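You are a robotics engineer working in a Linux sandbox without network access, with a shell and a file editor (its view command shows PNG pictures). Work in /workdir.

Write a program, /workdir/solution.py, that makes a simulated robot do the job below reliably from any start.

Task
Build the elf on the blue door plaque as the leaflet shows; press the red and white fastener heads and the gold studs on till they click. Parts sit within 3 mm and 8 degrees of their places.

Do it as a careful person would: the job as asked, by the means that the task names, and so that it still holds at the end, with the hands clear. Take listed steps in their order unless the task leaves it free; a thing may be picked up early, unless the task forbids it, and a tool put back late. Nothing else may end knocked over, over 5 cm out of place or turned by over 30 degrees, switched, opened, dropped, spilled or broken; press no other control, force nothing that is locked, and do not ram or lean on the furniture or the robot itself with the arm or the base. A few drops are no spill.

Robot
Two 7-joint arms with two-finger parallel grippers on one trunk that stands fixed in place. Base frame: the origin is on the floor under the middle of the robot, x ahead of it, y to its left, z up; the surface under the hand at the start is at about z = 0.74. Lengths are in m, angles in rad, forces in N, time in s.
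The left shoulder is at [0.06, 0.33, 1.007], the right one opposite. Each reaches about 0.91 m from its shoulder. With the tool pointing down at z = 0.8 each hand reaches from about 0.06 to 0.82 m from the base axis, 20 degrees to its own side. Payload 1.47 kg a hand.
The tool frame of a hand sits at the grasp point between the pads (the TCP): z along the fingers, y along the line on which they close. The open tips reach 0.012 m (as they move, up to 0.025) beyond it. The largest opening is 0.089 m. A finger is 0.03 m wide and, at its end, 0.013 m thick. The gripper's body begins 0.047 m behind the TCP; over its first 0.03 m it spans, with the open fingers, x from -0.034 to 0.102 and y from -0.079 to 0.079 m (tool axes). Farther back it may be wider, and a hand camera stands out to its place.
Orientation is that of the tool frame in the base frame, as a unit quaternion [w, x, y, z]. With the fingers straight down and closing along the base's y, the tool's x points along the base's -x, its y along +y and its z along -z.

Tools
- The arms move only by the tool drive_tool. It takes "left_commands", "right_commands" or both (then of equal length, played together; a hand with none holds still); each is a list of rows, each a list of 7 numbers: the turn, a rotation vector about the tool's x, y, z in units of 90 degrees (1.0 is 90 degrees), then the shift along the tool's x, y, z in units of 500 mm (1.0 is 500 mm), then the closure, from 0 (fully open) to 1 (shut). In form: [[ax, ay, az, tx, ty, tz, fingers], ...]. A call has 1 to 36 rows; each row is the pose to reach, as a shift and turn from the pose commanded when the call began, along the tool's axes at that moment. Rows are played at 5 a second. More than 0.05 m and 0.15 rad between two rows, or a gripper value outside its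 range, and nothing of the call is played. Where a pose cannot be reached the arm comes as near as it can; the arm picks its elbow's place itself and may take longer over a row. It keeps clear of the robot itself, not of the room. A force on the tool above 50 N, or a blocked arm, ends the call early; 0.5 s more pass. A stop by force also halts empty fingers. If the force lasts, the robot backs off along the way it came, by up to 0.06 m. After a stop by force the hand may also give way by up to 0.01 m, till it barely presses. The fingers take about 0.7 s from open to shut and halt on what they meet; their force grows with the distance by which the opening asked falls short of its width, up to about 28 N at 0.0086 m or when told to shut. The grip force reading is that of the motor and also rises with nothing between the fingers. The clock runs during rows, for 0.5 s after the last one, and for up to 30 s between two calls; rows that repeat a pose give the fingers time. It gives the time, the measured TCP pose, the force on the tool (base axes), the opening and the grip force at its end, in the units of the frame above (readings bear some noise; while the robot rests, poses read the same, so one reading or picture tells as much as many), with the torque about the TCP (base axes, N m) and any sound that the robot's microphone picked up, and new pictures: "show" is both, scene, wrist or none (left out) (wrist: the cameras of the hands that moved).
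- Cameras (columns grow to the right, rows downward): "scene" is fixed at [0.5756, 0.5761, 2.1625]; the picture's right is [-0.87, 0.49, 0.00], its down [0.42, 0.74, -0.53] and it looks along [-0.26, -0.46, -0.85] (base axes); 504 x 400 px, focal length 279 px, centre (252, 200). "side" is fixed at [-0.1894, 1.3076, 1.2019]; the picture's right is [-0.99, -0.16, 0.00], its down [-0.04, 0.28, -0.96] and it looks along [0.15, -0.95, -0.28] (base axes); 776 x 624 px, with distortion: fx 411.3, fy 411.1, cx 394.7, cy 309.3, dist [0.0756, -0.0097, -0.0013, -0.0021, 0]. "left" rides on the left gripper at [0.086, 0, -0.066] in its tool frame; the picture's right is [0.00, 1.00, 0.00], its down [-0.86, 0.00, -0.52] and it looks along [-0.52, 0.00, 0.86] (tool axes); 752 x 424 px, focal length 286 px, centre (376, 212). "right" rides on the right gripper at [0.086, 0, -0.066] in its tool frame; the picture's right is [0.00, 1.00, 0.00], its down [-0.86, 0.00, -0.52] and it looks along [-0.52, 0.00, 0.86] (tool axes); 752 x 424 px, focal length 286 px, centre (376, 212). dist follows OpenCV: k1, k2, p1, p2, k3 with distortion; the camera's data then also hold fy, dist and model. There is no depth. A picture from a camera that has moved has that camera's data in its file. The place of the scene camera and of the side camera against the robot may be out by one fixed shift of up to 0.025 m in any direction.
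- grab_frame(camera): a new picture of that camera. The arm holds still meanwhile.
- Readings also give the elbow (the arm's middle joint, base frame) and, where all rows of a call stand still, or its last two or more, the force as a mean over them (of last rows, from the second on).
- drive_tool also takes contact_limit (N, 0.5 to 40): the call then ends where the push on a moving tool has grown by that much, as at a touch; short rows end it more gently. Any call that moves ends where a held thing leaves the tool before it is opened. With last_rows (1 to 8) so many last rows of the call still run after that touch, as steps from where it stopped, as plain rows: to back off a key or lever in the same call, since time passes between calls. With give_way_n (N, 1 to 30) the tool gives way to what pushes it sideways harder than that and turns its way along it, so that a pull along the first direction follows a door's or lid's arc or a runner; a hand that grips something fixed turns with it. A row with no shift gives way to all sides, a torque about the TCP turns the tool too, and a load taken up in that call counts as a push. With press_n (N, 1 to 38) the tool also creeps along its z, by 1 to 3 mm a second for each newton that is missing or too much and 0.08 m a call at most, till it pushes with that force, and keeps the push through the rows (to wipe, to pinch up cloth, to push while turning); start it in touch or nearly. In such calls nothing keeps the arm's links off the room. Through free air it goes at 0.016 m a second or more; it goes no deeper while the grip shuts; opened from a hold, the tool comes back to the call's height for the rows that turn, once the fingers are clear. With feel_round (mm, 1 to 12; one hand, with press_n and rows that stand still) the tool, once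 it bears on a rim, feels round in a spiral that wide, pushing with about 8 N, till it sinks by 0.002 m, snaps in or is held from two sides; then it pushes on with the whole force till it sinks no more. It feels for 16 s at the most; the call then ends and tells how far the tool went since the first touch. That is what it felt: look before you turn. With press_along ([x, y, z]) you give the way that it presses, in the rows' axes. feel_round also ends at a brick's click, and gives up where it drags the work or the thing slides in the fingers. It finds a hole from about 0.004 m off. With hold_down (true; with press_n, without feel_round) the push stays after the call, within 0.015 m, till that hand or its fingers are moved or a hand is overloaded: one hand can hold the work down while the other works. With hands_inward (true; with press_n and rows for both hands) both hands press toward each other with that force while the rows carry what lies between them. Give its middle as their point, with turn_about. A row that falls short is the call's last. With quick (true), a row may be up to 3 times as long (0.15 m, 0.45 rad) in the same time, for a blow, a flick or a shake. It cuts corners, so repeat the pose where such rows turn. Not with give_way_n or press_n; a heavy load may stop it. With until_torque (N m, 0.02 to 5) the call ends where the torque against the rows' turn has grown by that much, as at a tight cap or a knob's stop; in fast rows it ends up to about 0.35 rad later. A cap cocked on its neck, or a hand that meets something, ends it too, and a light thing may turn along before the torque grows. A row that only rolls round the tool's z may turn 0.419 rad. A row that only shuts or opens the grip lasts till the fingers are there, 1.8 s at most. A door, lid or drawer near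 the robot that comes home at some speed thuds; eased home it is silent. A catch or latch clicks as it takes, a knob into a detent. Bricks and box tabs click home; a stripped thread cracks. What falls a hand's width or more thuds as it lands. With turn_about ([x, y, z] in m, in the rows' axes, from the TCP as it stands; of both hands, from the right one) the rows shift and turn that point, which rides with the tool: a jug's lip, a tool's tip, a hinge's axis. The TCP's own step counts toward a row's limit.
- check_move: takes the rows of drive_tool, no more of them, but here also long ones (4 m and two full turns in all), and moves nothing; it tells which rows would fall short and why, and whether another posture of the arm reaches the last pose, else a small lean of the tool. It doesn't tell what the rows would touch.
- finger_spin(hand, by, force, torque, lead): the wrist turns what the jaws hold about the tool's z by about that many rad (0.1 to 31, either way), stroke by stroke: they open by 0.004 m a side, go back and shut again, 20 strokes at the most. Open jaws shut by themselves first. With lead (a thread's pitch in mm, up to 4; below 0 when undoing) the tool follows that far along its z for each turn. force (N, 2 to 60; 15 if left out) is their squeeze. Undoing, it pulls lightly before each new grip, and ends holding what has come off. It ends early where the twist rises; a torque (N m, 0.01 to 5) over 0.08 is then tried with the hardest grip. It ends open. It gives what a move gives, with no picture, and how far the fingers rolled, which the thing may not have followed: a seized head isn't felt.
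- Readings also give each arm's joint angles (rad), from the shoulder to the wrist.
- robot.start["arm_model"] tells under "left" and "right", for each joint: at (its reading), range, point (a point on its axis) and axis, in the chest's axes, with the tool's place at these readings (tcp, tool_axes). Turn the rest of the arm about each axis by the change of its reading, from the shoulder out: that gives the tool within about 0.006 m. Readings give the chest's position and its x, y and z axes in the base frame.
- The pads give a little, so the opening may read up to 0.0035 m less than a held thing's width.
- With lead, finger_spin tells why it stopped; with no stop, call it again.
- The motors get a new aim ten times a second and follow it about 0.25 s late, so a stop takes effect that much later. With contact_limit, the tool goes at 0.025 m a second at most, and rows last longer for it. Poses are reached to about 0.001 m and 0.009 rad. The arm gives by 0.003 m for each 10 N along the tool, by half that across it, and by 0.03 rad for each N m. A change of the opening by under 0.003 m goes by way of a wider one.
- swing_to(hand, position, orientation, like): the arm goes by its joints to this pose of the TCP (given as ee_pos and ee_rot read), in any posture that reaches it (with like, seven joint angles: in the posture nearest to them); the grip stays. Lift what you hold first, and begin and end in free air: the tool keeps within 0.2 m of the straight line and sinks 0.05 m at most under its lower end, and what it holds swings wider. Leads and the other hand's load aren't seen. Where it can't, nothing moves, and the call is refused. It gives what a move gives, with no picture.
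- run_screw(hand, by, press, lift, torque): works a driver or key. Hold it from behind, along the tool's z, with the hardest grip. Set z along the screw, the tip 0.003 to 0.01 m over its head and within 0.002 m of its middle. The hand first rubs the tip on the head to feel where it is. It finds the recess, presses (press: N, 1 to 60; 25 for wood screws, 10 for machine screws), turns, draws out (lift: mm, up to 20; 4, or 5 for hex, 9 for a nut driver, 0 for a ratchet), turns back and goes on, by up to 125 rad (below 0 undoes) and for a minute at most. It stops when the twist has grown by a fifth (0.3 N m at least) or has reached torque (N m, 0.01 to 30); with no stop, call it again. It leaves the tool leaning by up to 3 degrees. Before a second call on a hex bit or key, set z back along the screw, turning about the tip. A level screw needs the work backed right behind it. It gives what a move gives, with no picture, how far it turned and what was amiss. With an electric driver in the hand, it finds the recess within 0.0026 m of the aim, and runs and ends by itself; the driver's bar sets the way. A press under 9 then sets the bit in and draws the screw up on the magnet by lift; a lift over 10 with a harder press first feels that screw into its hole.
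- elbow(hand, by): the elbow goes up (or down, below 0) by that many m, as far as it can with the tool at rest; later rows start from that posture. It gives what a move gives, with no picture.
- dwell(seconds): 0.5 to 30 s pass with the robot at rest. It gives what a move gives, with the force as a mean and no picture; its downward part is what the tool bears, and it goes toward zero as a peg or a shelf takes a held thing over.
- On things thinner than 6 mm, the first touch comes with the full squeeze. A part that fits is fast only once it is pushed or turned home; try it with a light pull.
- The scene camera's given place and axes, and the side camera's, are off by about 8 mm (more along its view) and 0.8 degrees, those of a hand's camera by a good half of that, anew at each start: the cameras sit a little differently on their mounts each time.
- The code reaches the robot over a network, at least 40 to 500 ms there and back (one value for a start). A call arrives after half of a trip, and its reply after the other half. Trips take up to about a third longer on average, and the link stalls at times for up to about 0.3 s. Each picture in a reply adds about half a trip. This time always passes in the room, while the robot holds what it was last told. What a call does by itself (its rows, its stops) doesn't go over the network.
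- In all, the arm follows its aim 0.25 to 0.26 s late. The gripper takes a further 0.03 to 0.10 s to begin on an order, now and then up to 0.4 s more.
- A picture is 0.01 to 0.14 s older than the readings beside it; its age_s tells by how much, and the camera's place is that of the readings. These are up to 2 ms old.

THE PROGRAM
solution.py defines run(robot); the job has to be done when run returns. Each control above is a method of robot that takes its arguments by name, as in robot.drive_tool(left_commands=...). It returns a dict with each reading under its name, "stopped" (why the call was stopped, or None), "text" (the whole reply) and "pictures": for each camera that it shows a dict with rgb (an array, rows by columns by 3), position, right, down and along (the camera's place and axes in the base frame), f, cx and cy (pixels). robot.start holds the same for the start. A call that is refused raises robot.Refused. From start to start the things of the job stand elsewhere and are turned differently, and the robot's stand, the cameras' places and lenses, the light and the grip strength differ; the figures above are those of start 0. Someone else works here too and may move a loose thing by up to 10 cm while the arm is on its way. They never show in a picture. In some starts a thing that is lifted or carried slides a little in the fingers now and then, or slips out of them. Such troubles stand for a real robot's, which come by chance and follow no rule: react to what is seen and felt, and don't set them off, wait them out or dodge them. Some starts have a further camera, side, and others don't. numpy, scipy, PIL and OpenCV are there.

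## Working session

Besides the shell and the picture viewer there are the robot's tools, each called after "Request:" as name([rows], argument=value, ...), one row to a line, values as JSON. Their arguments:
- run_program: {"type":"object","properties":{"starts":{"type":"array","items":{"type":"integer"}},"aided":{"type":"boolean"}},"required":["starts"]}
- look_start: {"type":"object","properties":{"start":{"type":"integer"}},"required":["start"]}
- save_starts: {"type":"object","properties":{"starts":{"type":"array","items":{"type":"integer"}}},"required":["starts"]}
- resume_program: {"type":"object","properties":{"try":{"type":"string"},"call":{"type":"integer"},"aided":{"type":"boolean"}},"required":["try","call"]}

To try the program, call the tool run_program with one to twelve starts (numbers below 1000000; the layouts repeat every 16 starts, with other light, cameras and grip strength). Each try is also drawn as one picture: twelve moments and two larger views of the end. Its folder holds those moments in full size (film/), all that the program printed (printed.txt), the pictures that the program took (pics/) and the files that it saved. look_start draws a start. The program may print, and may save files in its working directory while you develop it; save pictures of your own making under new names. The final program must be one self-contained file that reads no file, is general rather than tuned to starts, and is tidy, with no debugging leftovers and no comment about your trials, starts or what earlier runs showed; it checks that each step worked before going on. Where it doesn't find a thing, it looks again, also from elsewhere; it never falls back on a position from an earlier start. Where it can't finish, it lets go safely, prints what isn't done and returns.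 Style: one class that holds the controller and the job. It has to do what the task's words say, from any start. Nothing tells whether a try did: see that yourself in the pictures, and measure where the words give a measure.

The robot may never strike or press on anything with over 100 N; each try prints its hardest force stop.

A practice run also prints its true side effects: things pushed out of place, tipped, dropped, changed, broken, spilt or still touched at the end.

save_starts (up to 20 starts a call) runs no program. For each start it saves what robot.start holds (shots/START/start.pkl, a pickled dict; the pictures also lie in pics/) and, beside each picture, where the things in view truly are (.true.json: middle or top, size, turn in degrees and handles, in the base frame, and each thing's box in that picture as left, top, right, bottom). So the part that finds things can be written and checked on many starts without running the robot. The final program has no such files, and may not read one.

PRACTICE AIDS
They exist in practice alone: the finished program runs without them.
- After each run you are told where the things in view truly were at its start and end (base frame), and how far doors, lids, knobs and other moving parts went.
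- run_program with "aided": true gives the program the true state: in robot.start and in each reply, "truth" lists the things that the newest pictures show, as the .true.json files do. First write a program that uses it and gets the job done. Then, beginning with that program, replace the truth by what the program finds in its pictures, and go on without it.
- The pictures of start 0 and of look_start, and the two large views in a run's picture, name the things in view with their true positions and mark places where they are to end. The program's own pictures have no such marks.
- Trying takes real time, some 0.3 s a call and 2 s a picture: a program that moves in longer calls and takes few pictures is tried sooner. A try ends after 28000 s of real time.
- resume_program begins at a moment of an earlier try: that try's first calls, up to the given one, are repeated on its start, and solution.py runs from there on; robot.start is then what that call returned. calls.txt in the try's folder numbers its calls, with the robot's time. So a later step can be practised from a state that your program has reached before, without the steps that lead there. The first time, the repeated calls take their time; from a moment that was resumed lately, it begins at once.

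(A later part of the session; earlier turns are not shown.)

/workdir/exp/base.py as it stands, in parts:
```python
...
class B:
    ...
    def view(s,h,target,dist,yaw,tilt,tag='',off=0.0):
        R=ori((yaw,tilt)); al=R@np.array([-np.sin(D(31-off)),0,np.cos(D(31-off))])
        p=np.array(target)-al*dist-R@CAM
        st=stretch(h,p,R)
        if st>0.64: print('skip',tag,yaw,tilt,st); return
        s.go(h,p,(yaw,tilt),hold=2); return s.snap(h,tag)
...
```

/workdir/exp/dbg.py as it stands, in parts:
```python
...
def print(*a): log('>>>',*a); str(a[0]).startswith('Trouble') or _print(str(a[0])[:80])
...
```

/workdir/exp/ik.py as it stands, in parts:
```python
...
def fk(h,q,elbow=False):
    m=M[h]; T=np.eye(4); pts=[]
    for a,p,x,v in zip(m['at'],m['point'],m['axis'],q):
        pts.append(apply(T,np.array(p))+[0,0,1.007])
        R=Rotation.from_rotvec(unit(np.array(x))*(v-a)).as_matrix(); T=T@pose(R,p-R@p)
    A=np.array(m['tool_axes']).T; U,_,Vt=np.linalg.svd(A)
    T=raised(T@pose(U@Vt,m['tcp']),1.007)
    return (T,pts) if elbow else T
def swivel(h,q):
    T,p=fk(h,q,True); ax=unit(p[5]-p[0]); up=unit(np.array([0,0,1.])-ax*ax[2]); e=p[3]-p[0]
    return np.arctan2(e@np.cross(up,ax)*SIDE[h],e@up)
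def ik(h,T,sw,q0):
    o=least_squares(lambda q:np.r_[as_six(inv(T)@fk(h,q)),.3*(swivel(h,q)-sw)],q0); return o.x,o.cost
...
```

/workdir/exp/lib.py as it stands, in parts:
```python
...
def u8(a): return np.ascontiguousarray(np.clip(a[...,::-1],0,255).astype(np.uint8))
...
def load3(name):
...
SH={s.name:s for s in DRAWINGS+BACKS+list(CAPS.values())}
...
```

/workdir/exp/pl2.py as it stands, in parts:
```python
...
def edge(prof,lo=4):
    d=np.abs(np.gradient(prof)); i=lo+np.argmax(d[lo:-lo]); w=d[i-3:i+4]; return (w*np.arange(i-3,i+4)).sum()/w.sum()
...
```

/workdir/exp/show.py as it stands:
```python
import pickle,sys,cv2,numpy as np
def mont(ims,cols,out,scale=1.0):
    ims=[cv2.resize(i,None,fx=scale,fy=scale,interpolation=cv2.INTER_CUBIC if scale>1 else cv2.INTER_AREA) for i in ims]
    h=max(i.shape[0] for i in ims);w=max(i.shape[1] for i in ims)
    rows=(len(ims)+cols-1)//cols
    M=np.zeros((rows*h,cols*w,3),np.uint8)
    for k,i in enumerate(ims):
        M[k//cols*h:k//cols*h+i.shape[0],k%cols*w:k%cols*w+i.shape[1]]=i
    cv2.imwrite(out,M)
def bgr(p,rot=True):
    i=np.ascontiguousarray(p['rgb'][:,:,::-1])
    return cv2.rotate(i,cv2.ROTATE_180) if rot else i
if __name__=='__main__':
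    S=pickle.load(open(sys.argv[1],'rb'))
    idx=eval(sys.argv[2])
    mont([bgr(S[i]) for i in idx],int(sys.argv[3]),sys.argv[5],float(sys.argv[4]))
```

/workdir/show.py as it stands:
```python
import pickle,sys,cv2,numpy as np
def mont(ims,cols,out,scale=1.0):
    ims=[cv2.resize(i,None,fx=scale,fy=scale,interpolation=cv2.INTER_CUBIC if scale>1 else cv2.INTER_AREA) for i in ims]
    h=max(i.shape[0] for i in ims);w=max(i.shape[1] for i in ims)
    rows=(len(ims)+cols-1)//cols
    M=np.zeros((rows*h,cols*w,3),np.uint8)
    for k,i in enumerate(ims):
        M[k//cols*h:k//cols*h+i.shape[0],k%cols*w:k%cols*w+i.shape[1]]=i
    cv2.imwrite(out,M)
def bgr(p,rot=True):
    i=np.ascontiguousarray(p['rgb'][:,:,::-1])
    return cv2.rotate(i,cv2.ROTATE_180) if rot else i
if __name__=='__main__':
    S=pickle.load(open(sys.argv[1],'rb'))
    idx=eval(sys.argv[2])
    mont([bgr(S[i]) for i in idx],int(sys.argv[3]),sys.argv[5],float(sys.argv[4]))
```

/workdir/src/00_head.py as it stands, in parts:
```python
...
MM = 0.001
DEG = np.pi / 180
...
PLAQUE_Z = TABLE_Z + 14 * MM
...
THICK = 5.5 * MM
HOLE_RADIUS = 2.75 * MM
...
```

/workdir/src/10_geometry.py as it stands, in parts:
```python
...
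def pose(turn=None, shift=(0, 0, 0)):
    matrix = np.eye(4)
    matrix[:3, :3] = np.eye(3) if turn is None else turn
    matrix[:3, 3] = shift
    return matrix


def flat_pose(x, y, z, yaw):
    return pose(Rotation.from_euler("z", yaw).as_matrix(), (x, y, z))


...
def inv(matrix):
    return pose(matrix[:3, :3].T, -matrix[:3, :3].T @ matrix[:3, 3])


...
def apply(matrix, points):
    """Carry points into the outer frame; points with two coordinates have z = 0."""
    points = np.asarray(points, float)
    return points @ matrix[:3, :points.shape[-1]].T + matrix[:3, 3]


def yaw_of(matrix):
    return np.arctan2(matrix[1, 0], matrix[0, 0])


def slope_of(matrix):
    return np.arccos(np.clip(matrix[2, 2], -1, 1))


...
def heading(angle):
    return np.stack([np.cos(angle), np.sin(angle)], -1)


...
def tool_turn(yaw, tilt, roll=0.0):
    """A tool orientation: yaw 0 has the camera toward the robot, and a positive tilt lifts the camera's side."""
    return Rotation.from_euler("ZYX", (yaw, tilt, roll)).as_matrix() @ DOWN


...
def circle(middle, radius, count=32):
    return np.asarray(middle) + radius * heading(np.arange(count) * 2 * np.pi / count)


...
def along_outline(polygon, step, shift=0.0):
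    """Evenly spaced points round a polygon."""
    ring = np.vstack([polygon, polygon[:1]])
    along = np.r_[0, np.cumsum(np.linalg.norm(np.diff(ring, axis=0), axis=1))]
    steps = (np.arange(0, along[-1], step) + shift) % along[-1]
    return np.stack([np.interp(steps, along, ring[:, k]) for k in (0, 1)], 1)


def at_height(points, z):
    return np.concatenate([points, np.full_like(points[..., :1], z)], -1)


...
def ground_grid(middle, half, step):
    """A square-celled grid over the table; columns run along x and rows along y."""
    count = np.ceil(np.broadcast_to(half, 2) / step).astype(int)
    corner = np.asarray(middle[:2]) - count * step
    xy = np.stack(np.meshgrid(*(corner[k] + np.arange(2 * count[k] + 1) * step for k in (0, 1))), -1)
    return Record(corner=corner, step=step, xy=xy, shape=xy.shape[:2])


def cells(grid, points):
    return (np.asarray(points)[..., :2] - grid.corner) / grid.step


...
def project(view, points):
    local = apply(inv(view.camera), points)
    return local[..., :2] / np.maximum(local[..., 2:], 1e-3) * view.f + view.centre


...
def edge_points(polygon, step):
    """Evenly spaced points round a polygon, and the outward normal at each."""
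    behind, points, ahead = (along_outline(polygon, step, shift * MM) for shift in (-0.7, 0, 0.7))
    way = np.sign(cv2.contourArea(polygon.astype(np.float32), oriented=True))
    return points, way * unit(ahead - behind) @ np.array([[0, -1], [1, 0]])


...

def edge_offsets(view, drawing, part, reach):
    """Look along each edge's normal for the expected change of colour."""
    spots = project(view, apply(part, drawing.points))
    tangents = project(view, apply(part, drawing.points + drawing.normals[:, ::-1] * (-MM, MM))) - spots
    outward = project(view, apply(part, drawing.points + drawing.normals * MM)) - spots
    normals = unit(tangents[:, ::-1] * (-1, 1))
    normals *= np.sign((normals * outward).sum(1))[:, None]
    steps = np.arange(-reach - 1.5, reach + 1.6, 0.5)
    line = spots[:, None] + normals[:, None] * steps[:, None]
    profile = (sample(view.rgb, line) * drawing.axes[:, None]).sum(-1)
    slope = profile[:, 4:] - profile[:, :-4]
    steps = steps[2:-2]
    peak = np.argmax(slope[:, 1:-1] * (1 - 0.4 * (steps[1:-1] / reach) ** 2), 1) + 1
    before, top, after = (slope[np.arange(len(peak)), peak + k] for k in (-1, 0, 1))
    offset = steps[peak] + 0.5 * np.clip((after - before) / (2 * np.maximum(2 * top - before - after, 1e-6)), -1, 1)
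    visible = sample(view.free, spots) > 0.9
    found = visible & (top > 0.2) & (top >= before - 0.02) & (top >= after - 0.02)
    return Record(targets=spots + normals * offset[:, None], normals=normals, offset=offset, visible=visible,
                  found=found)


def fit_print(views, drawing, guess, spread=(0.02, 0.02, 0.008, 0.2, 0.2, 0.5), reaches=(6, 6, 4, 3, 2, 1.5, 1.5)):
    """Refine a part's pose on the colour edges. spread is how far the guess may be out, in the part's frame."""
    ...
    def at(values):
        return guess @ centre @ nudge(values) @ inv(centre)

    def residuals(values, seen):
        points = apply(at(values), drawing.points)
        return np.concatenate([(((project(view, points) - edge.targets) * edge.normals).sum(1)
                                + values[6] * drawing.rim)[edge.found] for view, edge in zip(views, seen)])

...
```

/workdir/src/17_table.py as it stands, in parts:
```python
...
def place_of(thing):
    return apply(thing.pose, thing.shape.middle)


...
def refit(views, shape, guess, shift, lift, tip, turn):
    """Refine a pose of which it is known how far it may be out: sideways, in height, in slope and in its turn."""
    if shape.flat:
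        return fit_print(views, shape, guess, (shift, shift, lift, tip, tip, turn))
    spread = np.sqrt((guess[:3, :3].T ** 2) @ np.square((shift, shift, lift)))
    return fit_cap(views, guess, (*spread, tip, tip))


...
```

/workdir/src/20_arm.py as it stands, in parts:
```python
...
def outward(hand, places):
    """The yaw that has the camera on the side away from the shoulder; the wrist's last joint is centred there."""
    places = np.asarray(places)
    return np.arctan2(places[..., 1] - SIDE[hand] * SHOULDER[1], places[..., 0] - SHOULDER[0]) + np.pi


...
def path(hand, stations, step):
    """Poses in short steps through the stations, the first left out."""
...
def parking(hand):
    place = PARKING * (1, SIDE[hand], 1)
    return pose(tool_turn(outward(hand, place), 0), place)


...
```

```bash
cd /workdir && ls exp/*.py | tr '\n' ' '; echo; grep -l arm_model exp/*.py; cat exp/lib.py | head -70; cat py build.py
```

```text
exp/b1.py exp/ba.py exp/ba2.py exp/ba3.py exp/ba5.py exp/base.py exp/c1.py exp/c2.py exp/c20.py exp/c21.py exp/c22.py exp/c23.py exp/c24.py exp/c25.py exp/c3.py exp/c4.py exp/c5.py exp/c6.py exp/c7.py exp/c8.py exp/c9.py exp/common.py exp/d1.py exp/d2.py exp/d3.py exp/dbg.py exp/e1.py exp/e2.py exp/e3.py exp/e4.py exp/e5.py exp/e6.py exp/e7.py exp/e_drop.py exp/e_ins.py exp/ed.py exp/edit1.py exp/edit2.py exp/export.py exp/g1.py exp/ik.py exp/k1.py exp/k2.py exp/k3.py exp/l1.py exp/lib.py exp/m1.py exp/m2.py exp/p1.py exp/p2.py exp/p3.py exp/pl1.py exp/pl2.py exp/pl3.py exp/pl4.py exp/plog.py exp/pt1.py exp/pt2.py exp/pt3.py exp/resume.py exp/show.py exp/stack.py exp/sv.py exp/t1.py exp/vl.py exp/vn.py 
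exp/ik.py
import glob,pickle,time
exec(''.join(open(f).read() for f in sorted(glob.glob('/workdir/src/*.py')) if int(f.split('/')[-1][:2])<40))
np.set_printoptions(precision=2,suppress=True,linewidth=200)
def oldview(p,he):
    M=np.stack([p['right'],p['down'],p['along']],1); U,_,Vt=np.linalg.svd(M)
    v=Record(rgb=p['rgb'].astype(np.float32),f=p['f'],centre=np.array([p['cx'],p['cy']])-.5,camera=pose(U@Vt,p['position'])@nudge(he),tool=pose(p['tcp'][1],p['tcp'][0]),opening=p.get('width',.089))
    v.free=free_mask(v); return v
def draw(v,fits=(),scale=1,box=None):
    im=np.clip(v.rgb[...,::-1],0,255).astype(np.uint8).copy()
    for c in cv2.findContours((v.free>.5).astype(np.uint8),cv2.RETR_LIST,cv2.CHAIN_APPROX_NONE)[0]: cv2.polylines(im,[c],True,(0,255,255))
    im=cv2.resize(im,None,fx=scale,fy=scale,interpolation=cv2.INTER_CUBIC)
    for d,T in fits:
        e=edge_offsets(v,d,T,2)
        for u,ok in zip((project(v,apply(T,d.points))+.5)*scale-.5,e.found&(abs(e.offset)<.9)): cv2.circle(im,tuple(np.int32(np.clip(u,-1e4,1e4)+.5)),max(scale//2-1,0),(255,0,0) if ok else (255,0,255),-1)
    if box is not None:
        c=np.int32(np.clip(box[0],box[1],np.array(v.rgb.shape[1::-1])-box[1])*scale); r=box[1]*scale; im=im[c[1]-r:c[1]+r,c[0]-r:c[0]+r]
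    return im
import sys; sys.path.insert(0,"/workdir/exp")
from show import mont
def load(n):
    d=sorted(glob.glob('/workdir/runs/01[012]_start%d'%n))[-1] if isinstance(n,int) else '/workdir/runs/'+n
    S=pickle.load(open(d+'/shots.pkl','rb')); mount,plaque=pickle.load(open(d+'/cal.pkl','rb'))
    for v in S: v.rgb=v.rgb.astype(np.float32); v.free=v.free.astype(np.float32); v.camera=v.given@mount[v.hand]
    try: T=pickle.load(open(d+'/truth.pkl','rb'))
    except Exception: T=None
    return S,plaque,T
K6=np.array([1e3,1e3,1e3,57.3,57.3,57.3])
def loadn(n):
    S,P,T=load(n)
    if not hasattr(S[0],'gain'):
      for h in P:
        cs=[]
        for v in S:
            if v.tag=='cal' and v.hand==h:
                u=project(v,apply(P[h],np.array([(0,0),(0,-20),(15,-10),(-15,10),(0,20),(-20,-20)])*MM)); ok=sample(v.free,u)>.9
                if ok.any(): cs.append(np.median(sample(cv2.blur(v.rgb,(3,3)),u)[ok],0))
        g=np.float32((105,122,159))/np.median(cs,0)
        for v in S:
            if v.hand==h:
                v.rgb=v.rgb*np.float32(g); d=(P['left'][:3,3]+P['right'][:3,3])/2; d[2]=PLAQUE_Z; d=d-P[h][:3,3]; v.camera=moved(v.camera,d); v.tool=moved(v.tool,d)
      d=(P['left'][:3,3]+P['right'][:3,3])/2; P={h:flat_pose(d[0],d[1],PLAQUE_Z,yaw_of(P[h])) for h in P}
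    return S,P,T
def u8(a): return np.ascontiguousarray(np.clip(a[...,::-1],0,255).astype(np.uint8))
def load2(n):
    d=sorted(glob.glob('/workdir/runs/*_start%d'%n))[-1] if isinstance(n,int) else '/workdir/runs/'+n
    S=pickle.load(open(d+'/shots.pkl','rb')); st=Record(**pickle.load(open(d+'/state.pkl','rb'))); st.dir=d
    class L:
        tags=[v.tag for v in S]; raw=S
        def __len__(s): return len(S)
        def __getitem__(s,i):
            v=Record(**vars(S[i])); h=v.hand; v.rgb=v.rgb*st.gain[h]; dl=st.shift[h]-v.shift; v.camera=moved(v.given@st.mount[h],dl); v.tool=moved(v.tool,dl); v.free=free_mask(v); return v
        def of(s,*tags): return [s[i] for i,t in enumerate(s.tags) if t in tags]
    return L(),st
def load3(name):
    d=sorted(glob.glob('/workdir/runs/*_start%d'%name))[-1] if isinstance(name,int) else '/workdir/runs/'+name
    S=pickle.load(open(d+'/shots.pkl','rb')); st=Record(**pickle.load(open(d+'/state.pkl','rb'))); st.dir=d
    F=sorted((f for f in glob.glob(d+'/pics/*.png') if '/000_' not in f),key=lambda f:int(f.split('/')[-1].split('_')[0])); assert len(F)==len(S),(len(F),len(S))
    class L:
        tags=[v.tag for v in S]; raw=S
        def __len__(s): return len(S)
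        def __getitem__(s,i):
            v=Record(**vars(S[i])); h=v.hand; v.rgb=cv2.imread(F[i])[...,::-1]*st.gain[h]; dl=st.shift[h]-v.shift; v.camera=moved(v.given@st.mount[h],dl); v.tool=moved(v.tool,dl); v.free=free_mask(v); return v
    return L(),st
SH={s.name:s for s in DRAWINGS+BACKS+list(CAPS.values())}
def world(name):
    """grid, ground, state and surveyed things of a logged run"""
    S,st=load3(name); g=np.float32(st.ground)*MM+np.float32(TABLE_Z)
    half=(np.array(g.shape[::-1])-1)/2*MM; grid=ground_grid(st.corner+half,half-1e-7,MM); assert grid.shape==g.shape
    loose=[Record(shape=SH[t.name],pose=t.pose,score=t.score) for n in st.notes if n['what']=='survey' for t in n['loose']]
    return S,st,grid,g,loose
#!/bin/bash
# bounded python
ulimit -v 2600000; export OMP_NUM_THREADS=1 OPENBLAS_NUM_THREADS=1; exec timeout ${T:-300} python3 -u "$@"
"""python3 build.py [experiment.py] -> solution.py"""
import sys,glob
s=''.join(open(f).read() for f in sorted(glob.glob('/workdir/src/*.py')))
for f in sys.argv[1:]: s+='\n\n'+open(f).read()
open('/workdir/solution.py','w').write(s); compile(s,'s','exec'); print(len(s.split('\n')),'lines')
```

```bash
cd /workdir && cat exp/ik.py | cut -c1-220; cat exp/ed.py
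```

```text
import sys; sys.path.insert(0,'exp')
from lib import *
st=pickle.load(open('shots/0/start.pkl','rb')); M=st['arm_model']
def fk(h,q,elbow=False):
    m=M[h]; T=np.eye(4); pts=[]
    for a,p,x,v in zip(m['at'],m['point'],m['axis'],q):
        pts.append(apply(T,np.array(p))+[0,0,1.007])
        R=Rotation.from_rotvec(unit(np.array(x))*(v-a)).as_matrix(); T=T@pose(R,p-R@p)
    A=np.array(m['tool_axes']).T; U,_,Vt=np.linalg.svd(A)
    T=raised(T@pose(U@Vt,m['tcp']),1.007)
    return (T,pts) if elbow else T
def swivel(h,q):
    T,p=fk(h,q,True); ax=unit(p[5]-p[0]); up=unit(np.array([0,0,1.])-ax*ax[2]); e=p[3]-p[0]
    return np.arctan2(e@np.cross(up,ax)*SIDE[h],e@up)
def ik(h,T,sw,q0):
    o=least_squares(lambda q:np.r_[as_six(inv(T)@fk(h,q)),.3*(swivel(h,q)-sw)],q0); return o.x,o.cost
if __name__=='__main__':
    for p in((.36,-.45,1.0),(.55,-.3,.8),(.35,-.1,.76),(.7,.1,.76),(.45,-.55,.76),(.5,0,.95)):
      for sw in(0,20,40):
        q,c=ik('right',pose(tool_turn(-2.6,0),p),sw*DEG,[-.6,.5,.8,1.8,-.3,1.3,0]); print(p,sw,q,round(c,5),fk('right',q,True)[1][3])
def sub(f,a,b):
    s=open('/workdir/src/'+f).read(); assert s.count(a)==1,(f,s.count(a),a); open('/workdir/src/'+f,'w').write(s.replace(a,b))
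```

```bash
cd /workdir && cat > exp/u1.py <<'E'
import sys; sys.path.insert(0,'exp')
from ik import *
def dev(h,q0,q1):
    P=np.array([fk(h,q0+(q1-q0)*s)[:3,3] for s in np.linspace(0,1,31)]); a,b=P[0],P[-1]; d=b-a
    t=np.clip((P-a)@d/(d@d+1e-9),0,1); return np.linalg.norm(P-a-t[:,None]*d,axis=1).max(), min(a[2],b[2])-P[:,2].min()
h='left'; p=parking(h)
def tilted(t,shift=(0,0,0)): return pose(tool_turn(outward(h,p[:3,3]),t*DEG),p[:3,3]+shift)
out=-np.r_[heading(outward(h,p[:3,3])),0]
for g,sw in(([-0.1,0.4,-0.4,1.5,-3.,-1.3,3.],None),([0.4,0.9,-1.5,1.6,-2.3,-1.5,2.5],None),([-.3,.6,1.,1.5,2.6,-1.4,-2.7],None)):
  g=np.array(g); sw=swivel(h,g); q0,c=ik(h,p,sw,g); print(q0,c,sw)
  for t0 in(0,20,35):
    qa,c=ik(h,tilted(t0),sw,q0)
    for t,o in((0,0),(20,0),(35,0),(35,.1),(45,.15),(20,.1)):
      T=tilted(t,o*out); q1,c=ik(h,T,0,[-.4,.2,0,2.1,0,1.1,0]); print('  from',t0,qa[4:],'to',t,o,q1[4:],'%.2f %.2f'%dev(h,qa,q1))
E
./py exp/u1.py
```

```text
[-0.13  0.41 -0.39  1.49 -2.98 -1.27  3.01] 1.6951424467672972e-27 -0.16660481465494859
  from 0 [-2.98 -1.27  3.01] to 0 0 [0.   1.13 0.  ] 0.29 0.00
  from 0 [-2.98 -1.27  3.01] to 20 0 [0.   0.67 0.  ] 0.26 0.00
  from 0 [-2.98 -1.27  3.01] to 35 0 [0.   0.28 0.  ] 0.25 0.00
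  from 0 [-2.98 -1.27  3.01] to 35 0.1 [0.   0.25 0.  ] 0.21 0.00
  from 0 [-2.98 -1.27  3.01] to 45 0.15 [-0.   -0.03  0.  ] 0.21 0.01
  from 0 [-2.98 -1.27  3.01] to 20 0.1 [0.   0.67 0.  ] 0.22 0.00
  from 20 [-2.9  -0.85  2.92] to 0 0 [0.   1.13 0.  ] 0.23 0.00
  from 20 [-2.9  -0.85  2.92] to 20 0 [0.   0.67 0.  ] 0.19 0.00
  from 20 [-2.9  -0.85  2.92] to 35 0 [0.   0.28 0.  ] 0.18 0.00
  from 20 [-2.9  -0.85  2.92] to 35 0.1 [0.   0.25 0.  ] 0.15 0.00
  from 20 [-2.9  -0.85  2.92] to 45 0.15 [-0.   -0.03  0.  ] 0.16 0.00
  from 20 [-2.9  -0.85  2.92] to 20 0.1 [0.   0.67 0.  ] 0.16 0.00
  from 35 [-2.7  -0.54  2.69] to 0 0 [0.   1.13 0.  ] 0.17 0.00
  from 35 [-2.7  -0.54  2.69] to 20 0 [0.   0.67 0.  ] 0.12 0.02
  from 35 [-2.7  -0.54  2.69] to 35 0 [0.   0.28 0.  ] 0.11 0.04
  from 35 [-2.7  -0.54  2.69] to 35 0.1 [0.   0.25 0.  ] 0.08 0.01
  from 35 [-2.7  -0.54  2.69] to 45 0.15 [-0.   -0.03  0.  ] 0.10 0.01
  from 35 [-2.7  -0.54  2.69] to 20 0.1 [0.   0.67 0.  ] 0.08 0.00
[ 0.42  0.88 -1.52  1.57 -2.26 -1.53  2.42] 5.318720061043104e-22 -1.003907134180053
  from 0 [-2.26 -1.53  2.42] to 0 0 [0.   1.13 0.  ] 0.28 0.02
  from 0 [-2.26 -1.53  2.42] to 20 0 [0.   0.67 0.  ] 0.23 0.02
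  from 0 [-2.26 -1.53  2.42] to 35 0 [0.   0.28 0.  ] 0.19 0.02
  from 0 [-2.26 -1.53  2.42] to 35 0.1 [0.   0.25 0.  ] 0.14 0.02
  from 0 [-2.26 -1.53  2.42] to 45 0.15 [-0.   -0.03  0.  ] 0.09 0.03
  from 0 [-2.26 -1.53  2.42] to 20 0.1 [0.   0.67 0.  ] 0.18 0.02
  from 20 [-2.02 -1.27  2.17] to 0 0 [0.   1.13 0.  ] 0.23 0.03
  from 20 [-2.02 -1.27  2.17] to 20 0 [0.   0.67 0.  ] 0.18 0.04
  from 20 [-2.02 -1.27  2.17] to 35 0 [0.   0.28 0.  ] 0.14 0.04
  from 20 [-2.02 -1.27  2.17] to 35 0.1 [0.   0.25 0.  ] 0.09 0.04
  from 20 [-2.02 -1.27  2.17] to 45 0.15 [-0.   -0.03  0.  ] 0.05 0.05
  from 20 [-2.02 -1.27  2.17] to 20 0.1 [0.   0.67 0.  ] 0.14 0.04
  from 35 [-1.73 -1.16  1.9 ] to 0 0 [0.   1.13 0.  ] 0.22 0.09
  from 35 [-1.73 -1.16  1.9 ] to 20 0 [0.   0.67 0.  ] 0.17 0.10
  from 35 [-1.73 -1.16  1.9 ] to 35 0 [0.   0.28 0.  ] 0.14 0.10
  from 35 [-1.73 -1.16  1.9 ] to 35 0.1 [0.   0.25 0.  ] 0.12 0.09
  from 35 [-1.73 -1.16  1.9 ] to 45 0.15 [-0.   -0.03  0.  ] 0.10 0.09
  from 35 [-1.73 -1.16  1.9 ] to 20 0.1 [0.   0.67 0.  ] 0.15 0.09
[-1.07  0.57  1.04  1.52  2.64 -1.34 -2.72] 2.087600829048745e-28 0.5379489462465653
  from 0 [ 2.64 -1.34 -2.72] to 0 0 [0.   1.13 0.  ] 0.28 0.01
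  from 0 [ 2.64 -1.34 -2.72] to 20 0 [0.   0.67 0.  ] 0.24 0.01
  from 0 [ 2.64 -1.34 -2.72] to 35 0 [0.   0.28 0.  ] 0.22 0.01
  from 0 [ 2.64 -1.34 -2.72] to 35 0.1 [0.   0.25 0.  ] 0.17 0.01
  from 0 [ 2.64 -1.34 -2.72] to 45 0.15 [-0.   -0.03  0.  ] 0.15 0.01
  from 0 [ 2.64 -1.34 -2.72] to 20 0.1 [0.   0.67 0.  ] 0.19 0.01
  from 20 [ 2.43 -0.98 -2.5 ] to 0 0 [0.   1.13 0.  ] 0.22 0.01
  from 20 [ 2.43 -0.98 -2.5 ] to 20 0 [0.   0.67 0.  ] 0.17 0.01
  from 20 [ 2.43 -0.98 -2.5 ] to 35 0 [0.   0.28 0.  ] 0.14 0.02
  from 20 [ 2.43 -0.98 -2.5 ] to 35 0.1 [0.   0.25 0.  ] 0.09 0.01
  from 20 [ 2.43 -0.98 -2.5 ] to 45 0.15 [-0.   -0.03  0.  ] 0.08 0.02
  from 20 [ 2.43 -0.98 -2.5 ] to 20 0.1 [0.   0.67 0.  ] 0.12 0.01
  from 35 [ 2.08 -0.77 -2.11] to 0 0 [0.   1.13 0.  ] 0.18 0.03
  from 35 [ 2.08 -0.77 -2.11] to 20 0 [0.   0.67 0.  ] 0.13 0.05
  from 35 [ 2.08 -0.77 -2.11] to 35 0 [0.   0.28 0.  ] 0.10 0.06
  from 35 [ 2.08 -0.77 -2.11] to 35 0.1 [0.   0.25 0.  ] 0.06 0.05
  from 35 [ 2.08 -0.77 -2.11] to 45 0.15 [-0.   -0.03  0.  ] 0.05 0.04
  from 35 [ 2.08 -0.77 -2.11] to 20 0.1 [0.   0.67 0.  ] 0.09 0.03
```

```bash
cd /workdir && awk -F'[|\\]]' '$2>=280 && $2<=560' runs/018_start70/log.txt | cut -c1-200 | head -70; cat exp/vn.py exp/sv.py exp/vl.py
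```

```text
[32|280]  load 0.59 [-1.5  0.3 -0.4] [ 0.   1.4 -0.6]
[32|280]  plaque [-0.1 -0.3  0.1 -0. ]
[32|288]   drive [2, 6] err [0.3 0.5 0.2] w 34.5  
[34|306] inspect sleeve 0.96 [ 498.7 -170.6  751.4] slope 2
[34|306] PLAN sleeve right 2.2 w 28.0 ov 3.0 [177.1   0.8   1.9] -> left sleeve [-72.   0.   0.] lift 0.5
[35|313]  last 0.96 [0.2 0.1 0.1] [ 0.1  0.  -0.1]
[35|323]   drive [] err [0.7 0.6 2.7] w 22.7 stopped in row 2 (right hand): the held thing left the tool; the commanded pose is now the measured one 
[35|325] >>> Trouble: the fingers have no proper hold of the sleeve.
[37|333] round [ 498.8 -170.7  751.3] han0.99 hea0.99 boo0.98 boo0.96 tun0.95 red0.92 red0.90 gol0.89 red0.87 whi0.78 whi0.74 han0.98 sle1.00 gol0.88 red0.87 whi0.75
[39|348] inspect sleeve 0.96 [ 499.8 -171.7  751.4] slope 1
[39|348] PLAN sleeve left 3.3 w 60.6 ov 4.4 [84.4 54.4  0.4] -> left sleeve [-162.   55.    0.] lift 2.5
[40|354]  last 0.88 [ 0.  -0.1  0.1] [-0.  0.  0.]
[40|370]  held w 60.3 [-0.1  0.   0.1]
[40|378] DROP sleeve [547.5 -30.5 831.4] 105
[40|383] >>> Trouble: the sleeve slipped out of the fingers.
[42|396] round [558.8 -11.8 754. ] han0.99 hea0.99 boo0.98 boo0.96 tun0.95 red0.92 red0.90 red0.87 whi0.78 whi0.74 gol0.88 red0.87 han0.91 fac0.90 gol0.87
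[44|406] inspect face-down sleeve 0.81 [551.1 -24.5 759.9] slope 8
[44|406] PLAN face-down sleeve left 9.3 w 60.5 ov 4.4 [37.5 23.4  0.3] -> rest [469.2 -20.6 759.8] 0 [30. 15.  0.] 
[45|423]  last 0.33 [-0.  -0.2 -0. ] None
[45|423] >>> Trouble: the face-down sleeve has moved.
[47|441] round [551.1 -24.3 760. ] han0.99 hea0.99 boo0.98 boo0.96 tun0.95 red0.92 red0.90 red0.87 whi0.78 whi0.74 gol0.88 red0.87 han0.91 fac0.85 gol0.88
[49|452] inspect face-down sleeve 0.91 [551.5 -24.5 761.3] slope 7
[49|452] PLAN face-down sleeve right 9.0 w 27.7 ov 3.0 [-75.6  63.2 -14.5] -> rest [585.8  58.8 796.3] 110 [100. -45.   0.] 
[50|461]  last 0.60 [-0.3 -0.7  0.1] [ 0.1 -0.1  0.1]
[50|468]   drive [15, 3] err [1.7 0.5 1.7] w 34.4 stopped in row 6 (right hand): the force on the tool changed by as much as was asked; the commanded pose now lies on the row's line, as far along as t
[50|468] >>> Trouble: the fingers don't get down beside the face-down sleeve.
[52|478] round [551.5 -24.5 760.9] han0.99 hea0.99 boo0.98 boo0.96 tun0.95 red0.92 red0.90 red0.87 whi0.78 whi0.74 gol0.88 red0.87 han0.91 fac0.82 gol0.88
[54|488] inspect face-down sleeve 0.67 [551.4 -24.3 760.7] slope 7
[54|488] PLAN face-down sleeve right 11.3 w 27.7 ov 3.0 [-75.6  63.1 -14.6] -> rest [585.8  58.8 796.3] 110 [100. -45.   0.] 
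[55|502]  last 0.60 [-0.5 -0.8  0.1] [-0. -0.  0.]
[55|508]   drive [15, 3] err [1.8 0.7 5.8] w 34.4 stopped in row 5 (right hand): the force on the tool changed by as much as was asked; the commanded pose now lies on the row's line, as far along as t
[55|508] >>> Trouble: the fingers don't get down beside the face-down sleeve.
[57|518] round [551.3 -24.7 760.9] han0.99 hea0.99 boo0.98 boo0.96 tun0.95 red0.92 red0.90 red0.87 whi0.78 whi0.74 gol0.88 red0.87 han0.91 fac0.80 gol0.88
[59|530] inspect face-down sleeve 0.68 [551.2 -24.5 761. ] slope 7
[59|530] PLAN face-down sleeve right 11.5 w 28.0 ov 3.0 [134.9  45.   10.2] -> rest [634.3 -50.6 759.8] 0 [-90.  45.   0.] 
[60|543]  last 0.72 [-0.3 -0.5  0.1] [ 0.1 -0.   0.1]
[60|554] >>> Trouble: the fingers have no proper hold of the face-down sleeve.
# vn.py run what size scale cols [shot numbers]
exec(open('exp/lib.py').read())
run=sys.argv[1]; S,st=load3(int(run) if run.isdigit() else run); what=sys.argv[2].split(','); r=int(sys.argv[3]); sc=float(sys.argv[4]); only=list(map(int,sys.argv[6:])); ims=[]
for k in st.notes:
    if k['what'] not in what or (only and k['n'] not in only): continue
    sh=SH[k['name']]
    if not only and sh.flat!=(r>45): continue
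    for i in ([k['n']-2,k['n']-1] if k['what'] in('cap','sits') else [k['n']-1]):
        v=S[i]; P=k['pose']; u=np.int32(project(v,apply(P,sh.middle))+.5); big=cv2.copyMakeBorder(u8(v.rgb**.7*5.3),200,200,200,200,0)
        im=cv2.resize(big[u[1]-r+200:u[1]+r+200,u[0]-r+200:u[0]+r+200],None,fx=sc,fy=sc,interpolation=cv2.INTER_CUBIC)
        for Q,col in((P,(255,0,0)),(k.get('fit'),(0,255,255))):
            if Q is None: continue
            H=project(v,apply(Q,sh.points[::2])) if sh.flat else cv2.convexHull(np.float32(project(v,apply(Q,CAP_BODY))))[:,0]
            for q in (H-u+r+.5)*sc-.5: cv2.circle(im,tuple(np.int32(q+.5)),1 if not sh.flat else 0,col,-1)
        cv2.putText(im,'%d %s'%(k['n'],k['what']),(1,12),0,.45,(0,255,0)); ims.append(im)
mont(ims,int(sys.argv[5]),'v/a.png'); print(len(ims))
# sv.py run scale cols shots... : whole pictures
exec(open('exp/lib.py').read())
a=sys.argv[1]; S,st=load3(int(a) if a.isdigit() else a); sc=float(sys.argv[2])
ims=[cv2.resize(u8(S[int(i)].rgb),None,fx=sc,fy=sc,interpolation=cv2.INTER_CUBIC) for i in sys.argv[4:]]
c=int(sys.argv[3]); ims+=[0*ims[0]]*(-len(ims)%c)
cv2.imwrite('v/a.png',np.vstack([np.hstack(ims[i:i+c]) for i in range(0,len(ims),c)]))
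# vl.py size scale cols run:shot ... : load fits with holes, and pegs
exec(open('exp/lib.py').read())
size,sc,c=int(sys.argv[1]),int(sys.argv[2]),int(sys.argv[3]); ims=[]
for a in sys.argv[4:]:
    r,i=a.split(':'); i=int(i); S,st=load3(int(r) if r.isdigit() else r); v=S[i-1]
    n=[n for n in st.notes if n['n']==i and n['what']=='load'][0]; sh=SH[n['name']]
    im=cv2.resize(u8(v.rgb),None,fx=sc,fy=sc,interpolation=cv2.INTER_CUBIC)
    for T,col in ((n['pose'],(0,255,255)),(n['fit'],(255,0,0))):
        for P in [sh.outline]+[circle(h,HOLE_RADIUS) for h in getattr(sh,'holes',[])]:
            cv2.polylines(im,[np.int32(((project(v,apply(T,P))+.5)*sc-.5)*16)],True,col,1,cv2.LINE_AA,4)
    m=np.int32(np.clip(project(v,n['fit'][:3,3]),(size,size*2//3),(752-size,424-size*2//3)))*sc
    im=im[m[1]-size*2//3*sc:m[1]+size*2//3*sc,m[0]-size*sc:m[0]+size*sc].copy(); cv2.putText(im,a,(3,14),0,.5,(255,255,0)); ims.append(im)
ims+=[0*ims[0]]*(-len(ims)%c)
cv2.imwrite('v/a.png',np.vstack([np.hstack(ims[i:i+c]) for i in range(0,len(ims),c)]))
```

```bash
cd /workdir && cat > exp/vz.py <<'E'
# vz.py run halfsize scale cols shot... : crops round the nearest note's pose, with its outline
exec(open('exp/lib.py').read())
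a=sys.argv[1]; S,st=load3(int(a) if a.isdigit() else a); r,sc,c=int(sys.argv[2]),float(sys.argv[3]),int(sys.argv[4]); ims=[]
for i in map(int,sys.argv[5:]):
    v=S[i]; k=min((k for k in st.notes if 'pose' in k),key=lambda k:abs(k['n']-1.2-i)); sh=SH[k['name']]; P=k['pose'] if k.get('fit') is None else k['fit']
    u=np.int32(project(v,apply(P,sh.middle))+.5); big=cv2.copyMakeBorder(u8(np.clip(v.rgb,0,None)**.8*3.1),300,300,300,300,0)
    im=cv2.resize(big[u[1]-r+300:u[1]+r+300,u[0]-r+300:u[0]+r+300],None,fx=sc,fy=sc,interpolation=cv2.INTER_CUBIC)
    for Q in [along_outline(sh.outline,3*MM)]+[circle(h,HOLE_RADIUS,8) for h in getattr(sh,'holes',[])]:
        for q in (project(v,apply(P,Q))-u+r+.5)*sc-.5: cv2.circle(im,tuple(np.int32(q+.5)),1,(255,0,255),-1)
    cv2.putText(im,'%d %s'%(i,k['what']),(1,12),0,.45,(0,255,0)); ims.append(im)
ims+=[0*ims[0]]*(-len(ims)%c)
cv2.imwrite('v/a.png',np.vstack([np.hstack(ims[i:i+c]) for i in range(0,len(ims),c)]))
E
./py exp/vz.py 70 75 2.6 4 42 43 44 49 53 54 59 88
```

```text
(no output)
```

View /workdir/v/a.png

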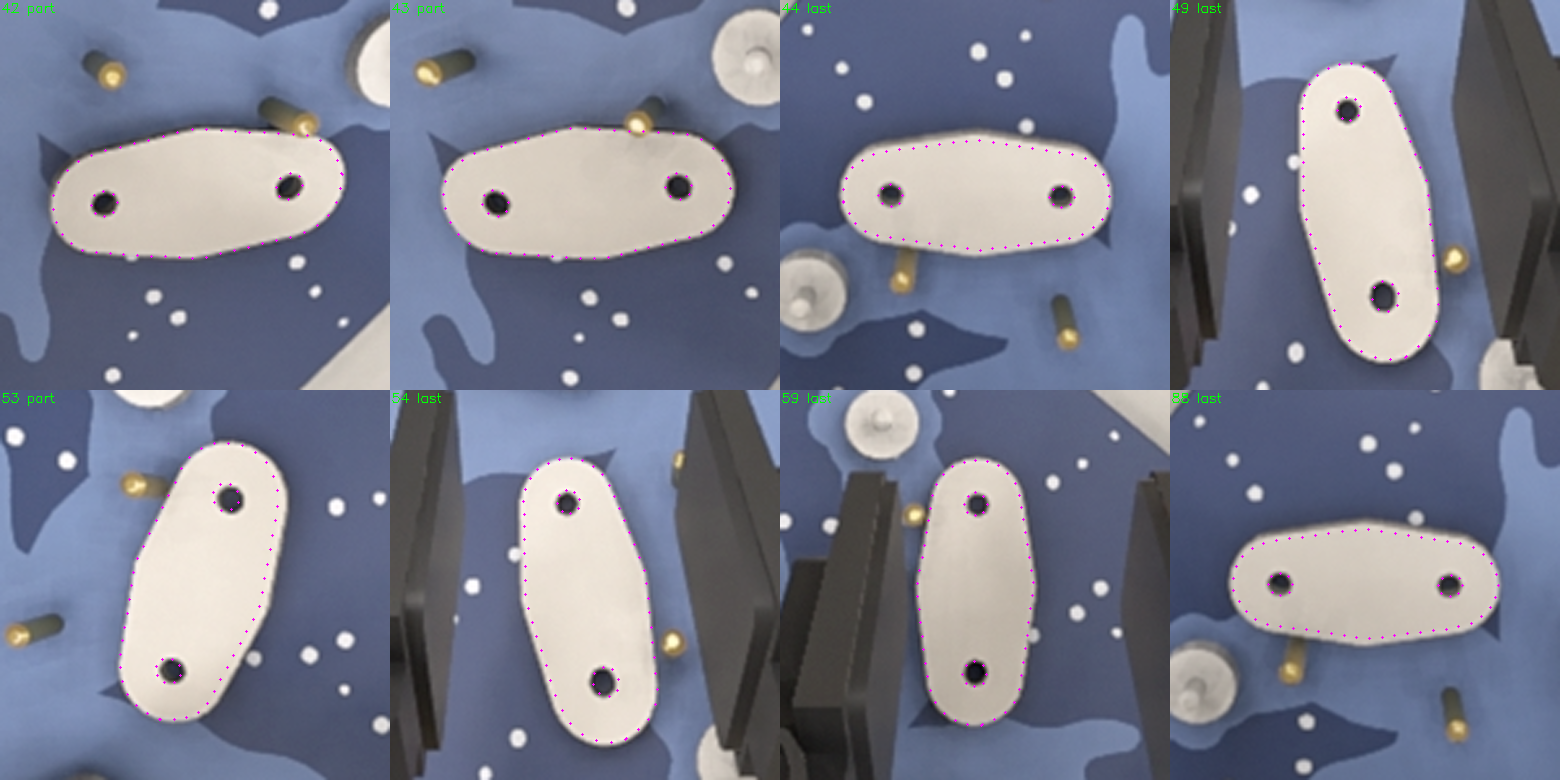

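```bash
cd /workdir && grep -n "face-down" runs/018_start73/log.txt | cut -c1-170; cat > exp/k4.py <<'E'
exec(open('exp/lib.py').read())
orig=edge_offsets; MODE=[0]
def pts(view,drawing,part):
    P=at_height(drawing.points,0)
    if drawing.face_down and MODE[0]==1:
        eye=apply(inv(part),view.camera[:3,3]); n=len(edge_points(drawing.outline,1.2*MM)[0])
        P[:n,2]=-THICK*(((eye[:2]-drawing.points)*drawing.normals).sum(1)>0)[:n]
    return P
import inspect as I
src=open('src/10_geometry.py').read(); src=src[src.index('def edge_offsets'):]
src=src.replace('spots = project(view, apply(part, drawing.points))','P=pts(view,drawing,part); spots = project(view, apply(part, P))').replace('drawing.points + drawing.normals[:, ::-1] * (-MM, MM)','P + at_height(drawing.normals[:, ::-1] * (-MM, MM),0)').replace('drawing.points + drawing.normals * MM','P + at_height(drawing.normals * MM,0)')
src=src.replace('    found = visible &','    if MODE[0]==2: eye=apply(inv(part),view.camera[:3,3]); visible&=((eye[:2]-drawing.points)*drawing.normals).sum(1)<.08*eye[2]\n    found = visible &')
src=src.replace('project(view, points) - edge.targets','project(view, apply(at(values),edge.P)) - edge.targets').replace('Record(targets=','Record(P=P,targets=')
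exec(src)
for run in (70,73):
    S,st=load3(run)
    for k in st.notes:
        if k['what']=='part' and 'face' in k['name']:
            vs=[S[k['n']-2],S[k['n']-1]]; sh=SH[k['name']]; o=''
            for MODE[0] in range(3):
                f=fit_print(vs,sh,k['pose']); g=refit([S[k['n']]],sh,f.pose,4*MM,.3*MM,.01,.1); o+='| %.2f %s %4.1f last %.2f '%(f.score,np.round(place_of(f)*1e3,1),slope_of(f.pose)/DEG,g.score)
            print(run,k['n'],o)
E
./py exp/k4.py
```

```text
26:[34|351] inspect face-down sleeve 0.81 [604.  127.5 770.6] slope 24
27:[34|351] PLAN face-down sleeve right 8.2 w 28.0 ov 4.4 [-176.2   31.6   18.3] -> rest [607.8  38.  759.8] 0 [-60.  15.   0.] 
29:[35|382] >>> Trouble: the fingers have no proper hold of the face-down sleeve.
31:[39|411] inspect face-down sleeve 0.77 [603.2 129.  769.5] slope 21
32:[39|411] PLAN face-down sleeve right 8.2 w 60.6 ov 4.4 [-85.8   1.4  15.9] -> rest [682.8  38.1 759.8] 0 [180.  15.   0.] 
36:[42|468] inspect face-down sleeve 0.95 [685.1  36.9 760.6] slope 7
37:[42|468] PLAN face-down sleeve right 5.2 w 22.8 ov 3.0 [-105.1   64.5  -16.6] -> rest [439.3  57.5 784.3] 110 [105.9 -44.5 -13.2] 
41:[43|498] >>> Trouble: the face-down sleeve slipped out of the fingers.
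43:[47|523] inspect face-down sleeve 0.78 [611.1  15.6 760.5] slope 5
44:[47|523] PLAN face-down sleeve left 5.2 w 27.7 ov 4.4 [-177.1   63.1  -11.5] -> rest [460.8  29.6 795.4] 110 [ 25.9 -44.5 -13.2] 
70 44 | 0.81 [551.1 -24.5 760. ]  8.4 last 0.34 | 0.76 [550.9 -24.8 759.9]  5.6 last 0.66 | 0.86 [551.  -24.6 760.2]  5.0 last 0.77 
70 49 | 0.64 [551.4 -24.4 761.3]  6.5 last 0.58 | 0.76 [551.2 -24.6 761.2]  4.2 last 0.69 | 0.84 [551.1 -24.5 761.2]  3.2 last 0.63 
70 54 | 0.67 [551.4 -24.3 760.7]  6.6 last 0.60 | 0.70 [550.9 -24.8 760.7]  1.9 last 0.71 | 0.85 [551.  -24.4 760.7]  2.3 last 0.61 
70 59 | 0.68 [551.2 -24.4 761. ]  7.2 last 0.72 | 0.80 [551.3 -24.6 761.2]  7.7 last 0.73 | 0.84 [551.2 -24.6 761. ]  5.8 last 0.72 
70 88 | 0.84 [550.5 -25.3 759.6]  9.7 last 0.31 | 0.78 [550.4 -25.4 759.7]  5.8 last 0.67 | 0.86 [550.5 -25.2 760.1]  6.1 last 0.67 
70 93 | 0.68 [551.  -24.9 761.1]  7.2 last 0.75 | 0.84 [550.5 -25.2 761. ]  0.3 last 0.74 | 0.82 [550.8 -24.9 761. ]  4.3 last 0.74 
70 98 | 0.70 [549.6 -26.2 760.6]  7.3 last 0.43 | 0.79 [549.  -27.  760.8]  5.1 last 0.67 | 0.84 [549.3 -26.3 760.5]  3.2 last 0.80 
70 103 | 0.68 [549.7 -26.4 761.4]  7.5 last 0.63 | 0.78 [549.8 -26.5 761.4]  8.2 last 0.64 | 0.89 [549.5 -26.6 761.2]  3.9 last 0.66 
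70 132 | 0.81 [548.3 -27.2 759.5] 10.0 last 0.31 | 0.76 [548.1 -27.4 759.5]  8.3 last 0.55 | 0.84 [548.2 -27.3 760. ]  6.4 last 0.71 
70 137 | 0.72 [548.9 -27.2 760.9]  8.2 last 0.42 | 0.82 [548.1 -27.5 760.8]  1.7 last 0.77 | 0.85 [548.6 -27.3 760.8]  3.9 last 0.72 
70 142 | 0.67 [548.7 -26.9 760.8]  6.9 last 0.64 | 0.75 [547.9 -27.6 761. ]  5.7 last 0.76 | 0.86 [548.5 -27.  760.8]  3.9 last 0.60 
70 147 | 0.69 [548.9 -27.  761.1]  8.1 last 0.44 | 0.79 [548.9 -27.1 761. ]  7.4 last 0.73 | 0.86 [548.8 -27.1 761. ]  6.4 last 0.79 
73 34 | 0.80 [604.  127.5 770.6] 23.5 last 0.77 | 0.83 [603.7 127.9 770.2] 24.9 last 0.79 | 0.80 [604.  127.5 770.7] 23.9 last 0.80 
73 39 | 0.77 [603.2 129.  769.5] 20.8 last 0.54 | 0.72 [603.1 129.1 769.7] 22.2 last 0.85 | 0.75 [603.1 129.1 769.7] 22.0 last 0.79 
73 42 | 0.63 [685.2  36.8 760.6]  7.3 last 0.70 | 0.70 [684.5  36.7 759.6]  5.6 last 0.74 | 0.75 [684.9  36.7 760.8]  3.4 last 0.72 
73 47 | 0.78 [611.1  15.6 760.5]  5.5 last 0.63 | 0.71 [610.9  15.7 760.3]  4.1 last 0.71 | 0.77 [610.9  15.5 761. ]  3.1 last 0.75 
```

```bash
cd /workdir && cat > exp/k5.py <<'E'
exec(open('exp/lib.py').read())
S,st=load3(70); k=[k for k in st.notes if k['n']==44 and k['what']=='part'][0]; sh=SH[k['name']]
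m=place_of(Record(shape=sh,pose=k['fit'])); P=flat_pose(m[0],m[1],PLAQUE_Z+THICK,yaw_of(k['fit']))@pose(None,(*-sh.middle,0))
ims=[]
for i in(42,43,44,47,48,49):
    v=S[i]; g=ground_grid((0,0),(.036,.019),.07*MM); px=np.float32(project(v,apply(P,g.xy))); im=u8(cv2.remap(np.float32(v.rgb),px,None,cv2.INTER_CUBIC)*.9)
    for Q in [sh.outline]+[circle(h,HOLE_RADIUS) for h in sh.holes]: cv2.polylines(im,[np.int32(cells(g,Q))],True,(255,0,255))
    e=apply(inv(P),v.camera[:3,3]); c=np.array(im.shape[1::-1])//2; cv2.arrowedLine(im,tuple(c),tuple(np.int32(c+e[:2]/e[2]*THICK/g.step)),(0,0,255),2)
    ims.append(cv2.resize(im,None,fx=.75,fy=.75,interpolation=cv2.INTER_AREA))
cv2.imwrite('v/a.png',np.vstack([np.hstack(ims[i:i+2]) for i in(0,2,4)]))
E
./py exp/k5.py
```

```text
(no output)
```

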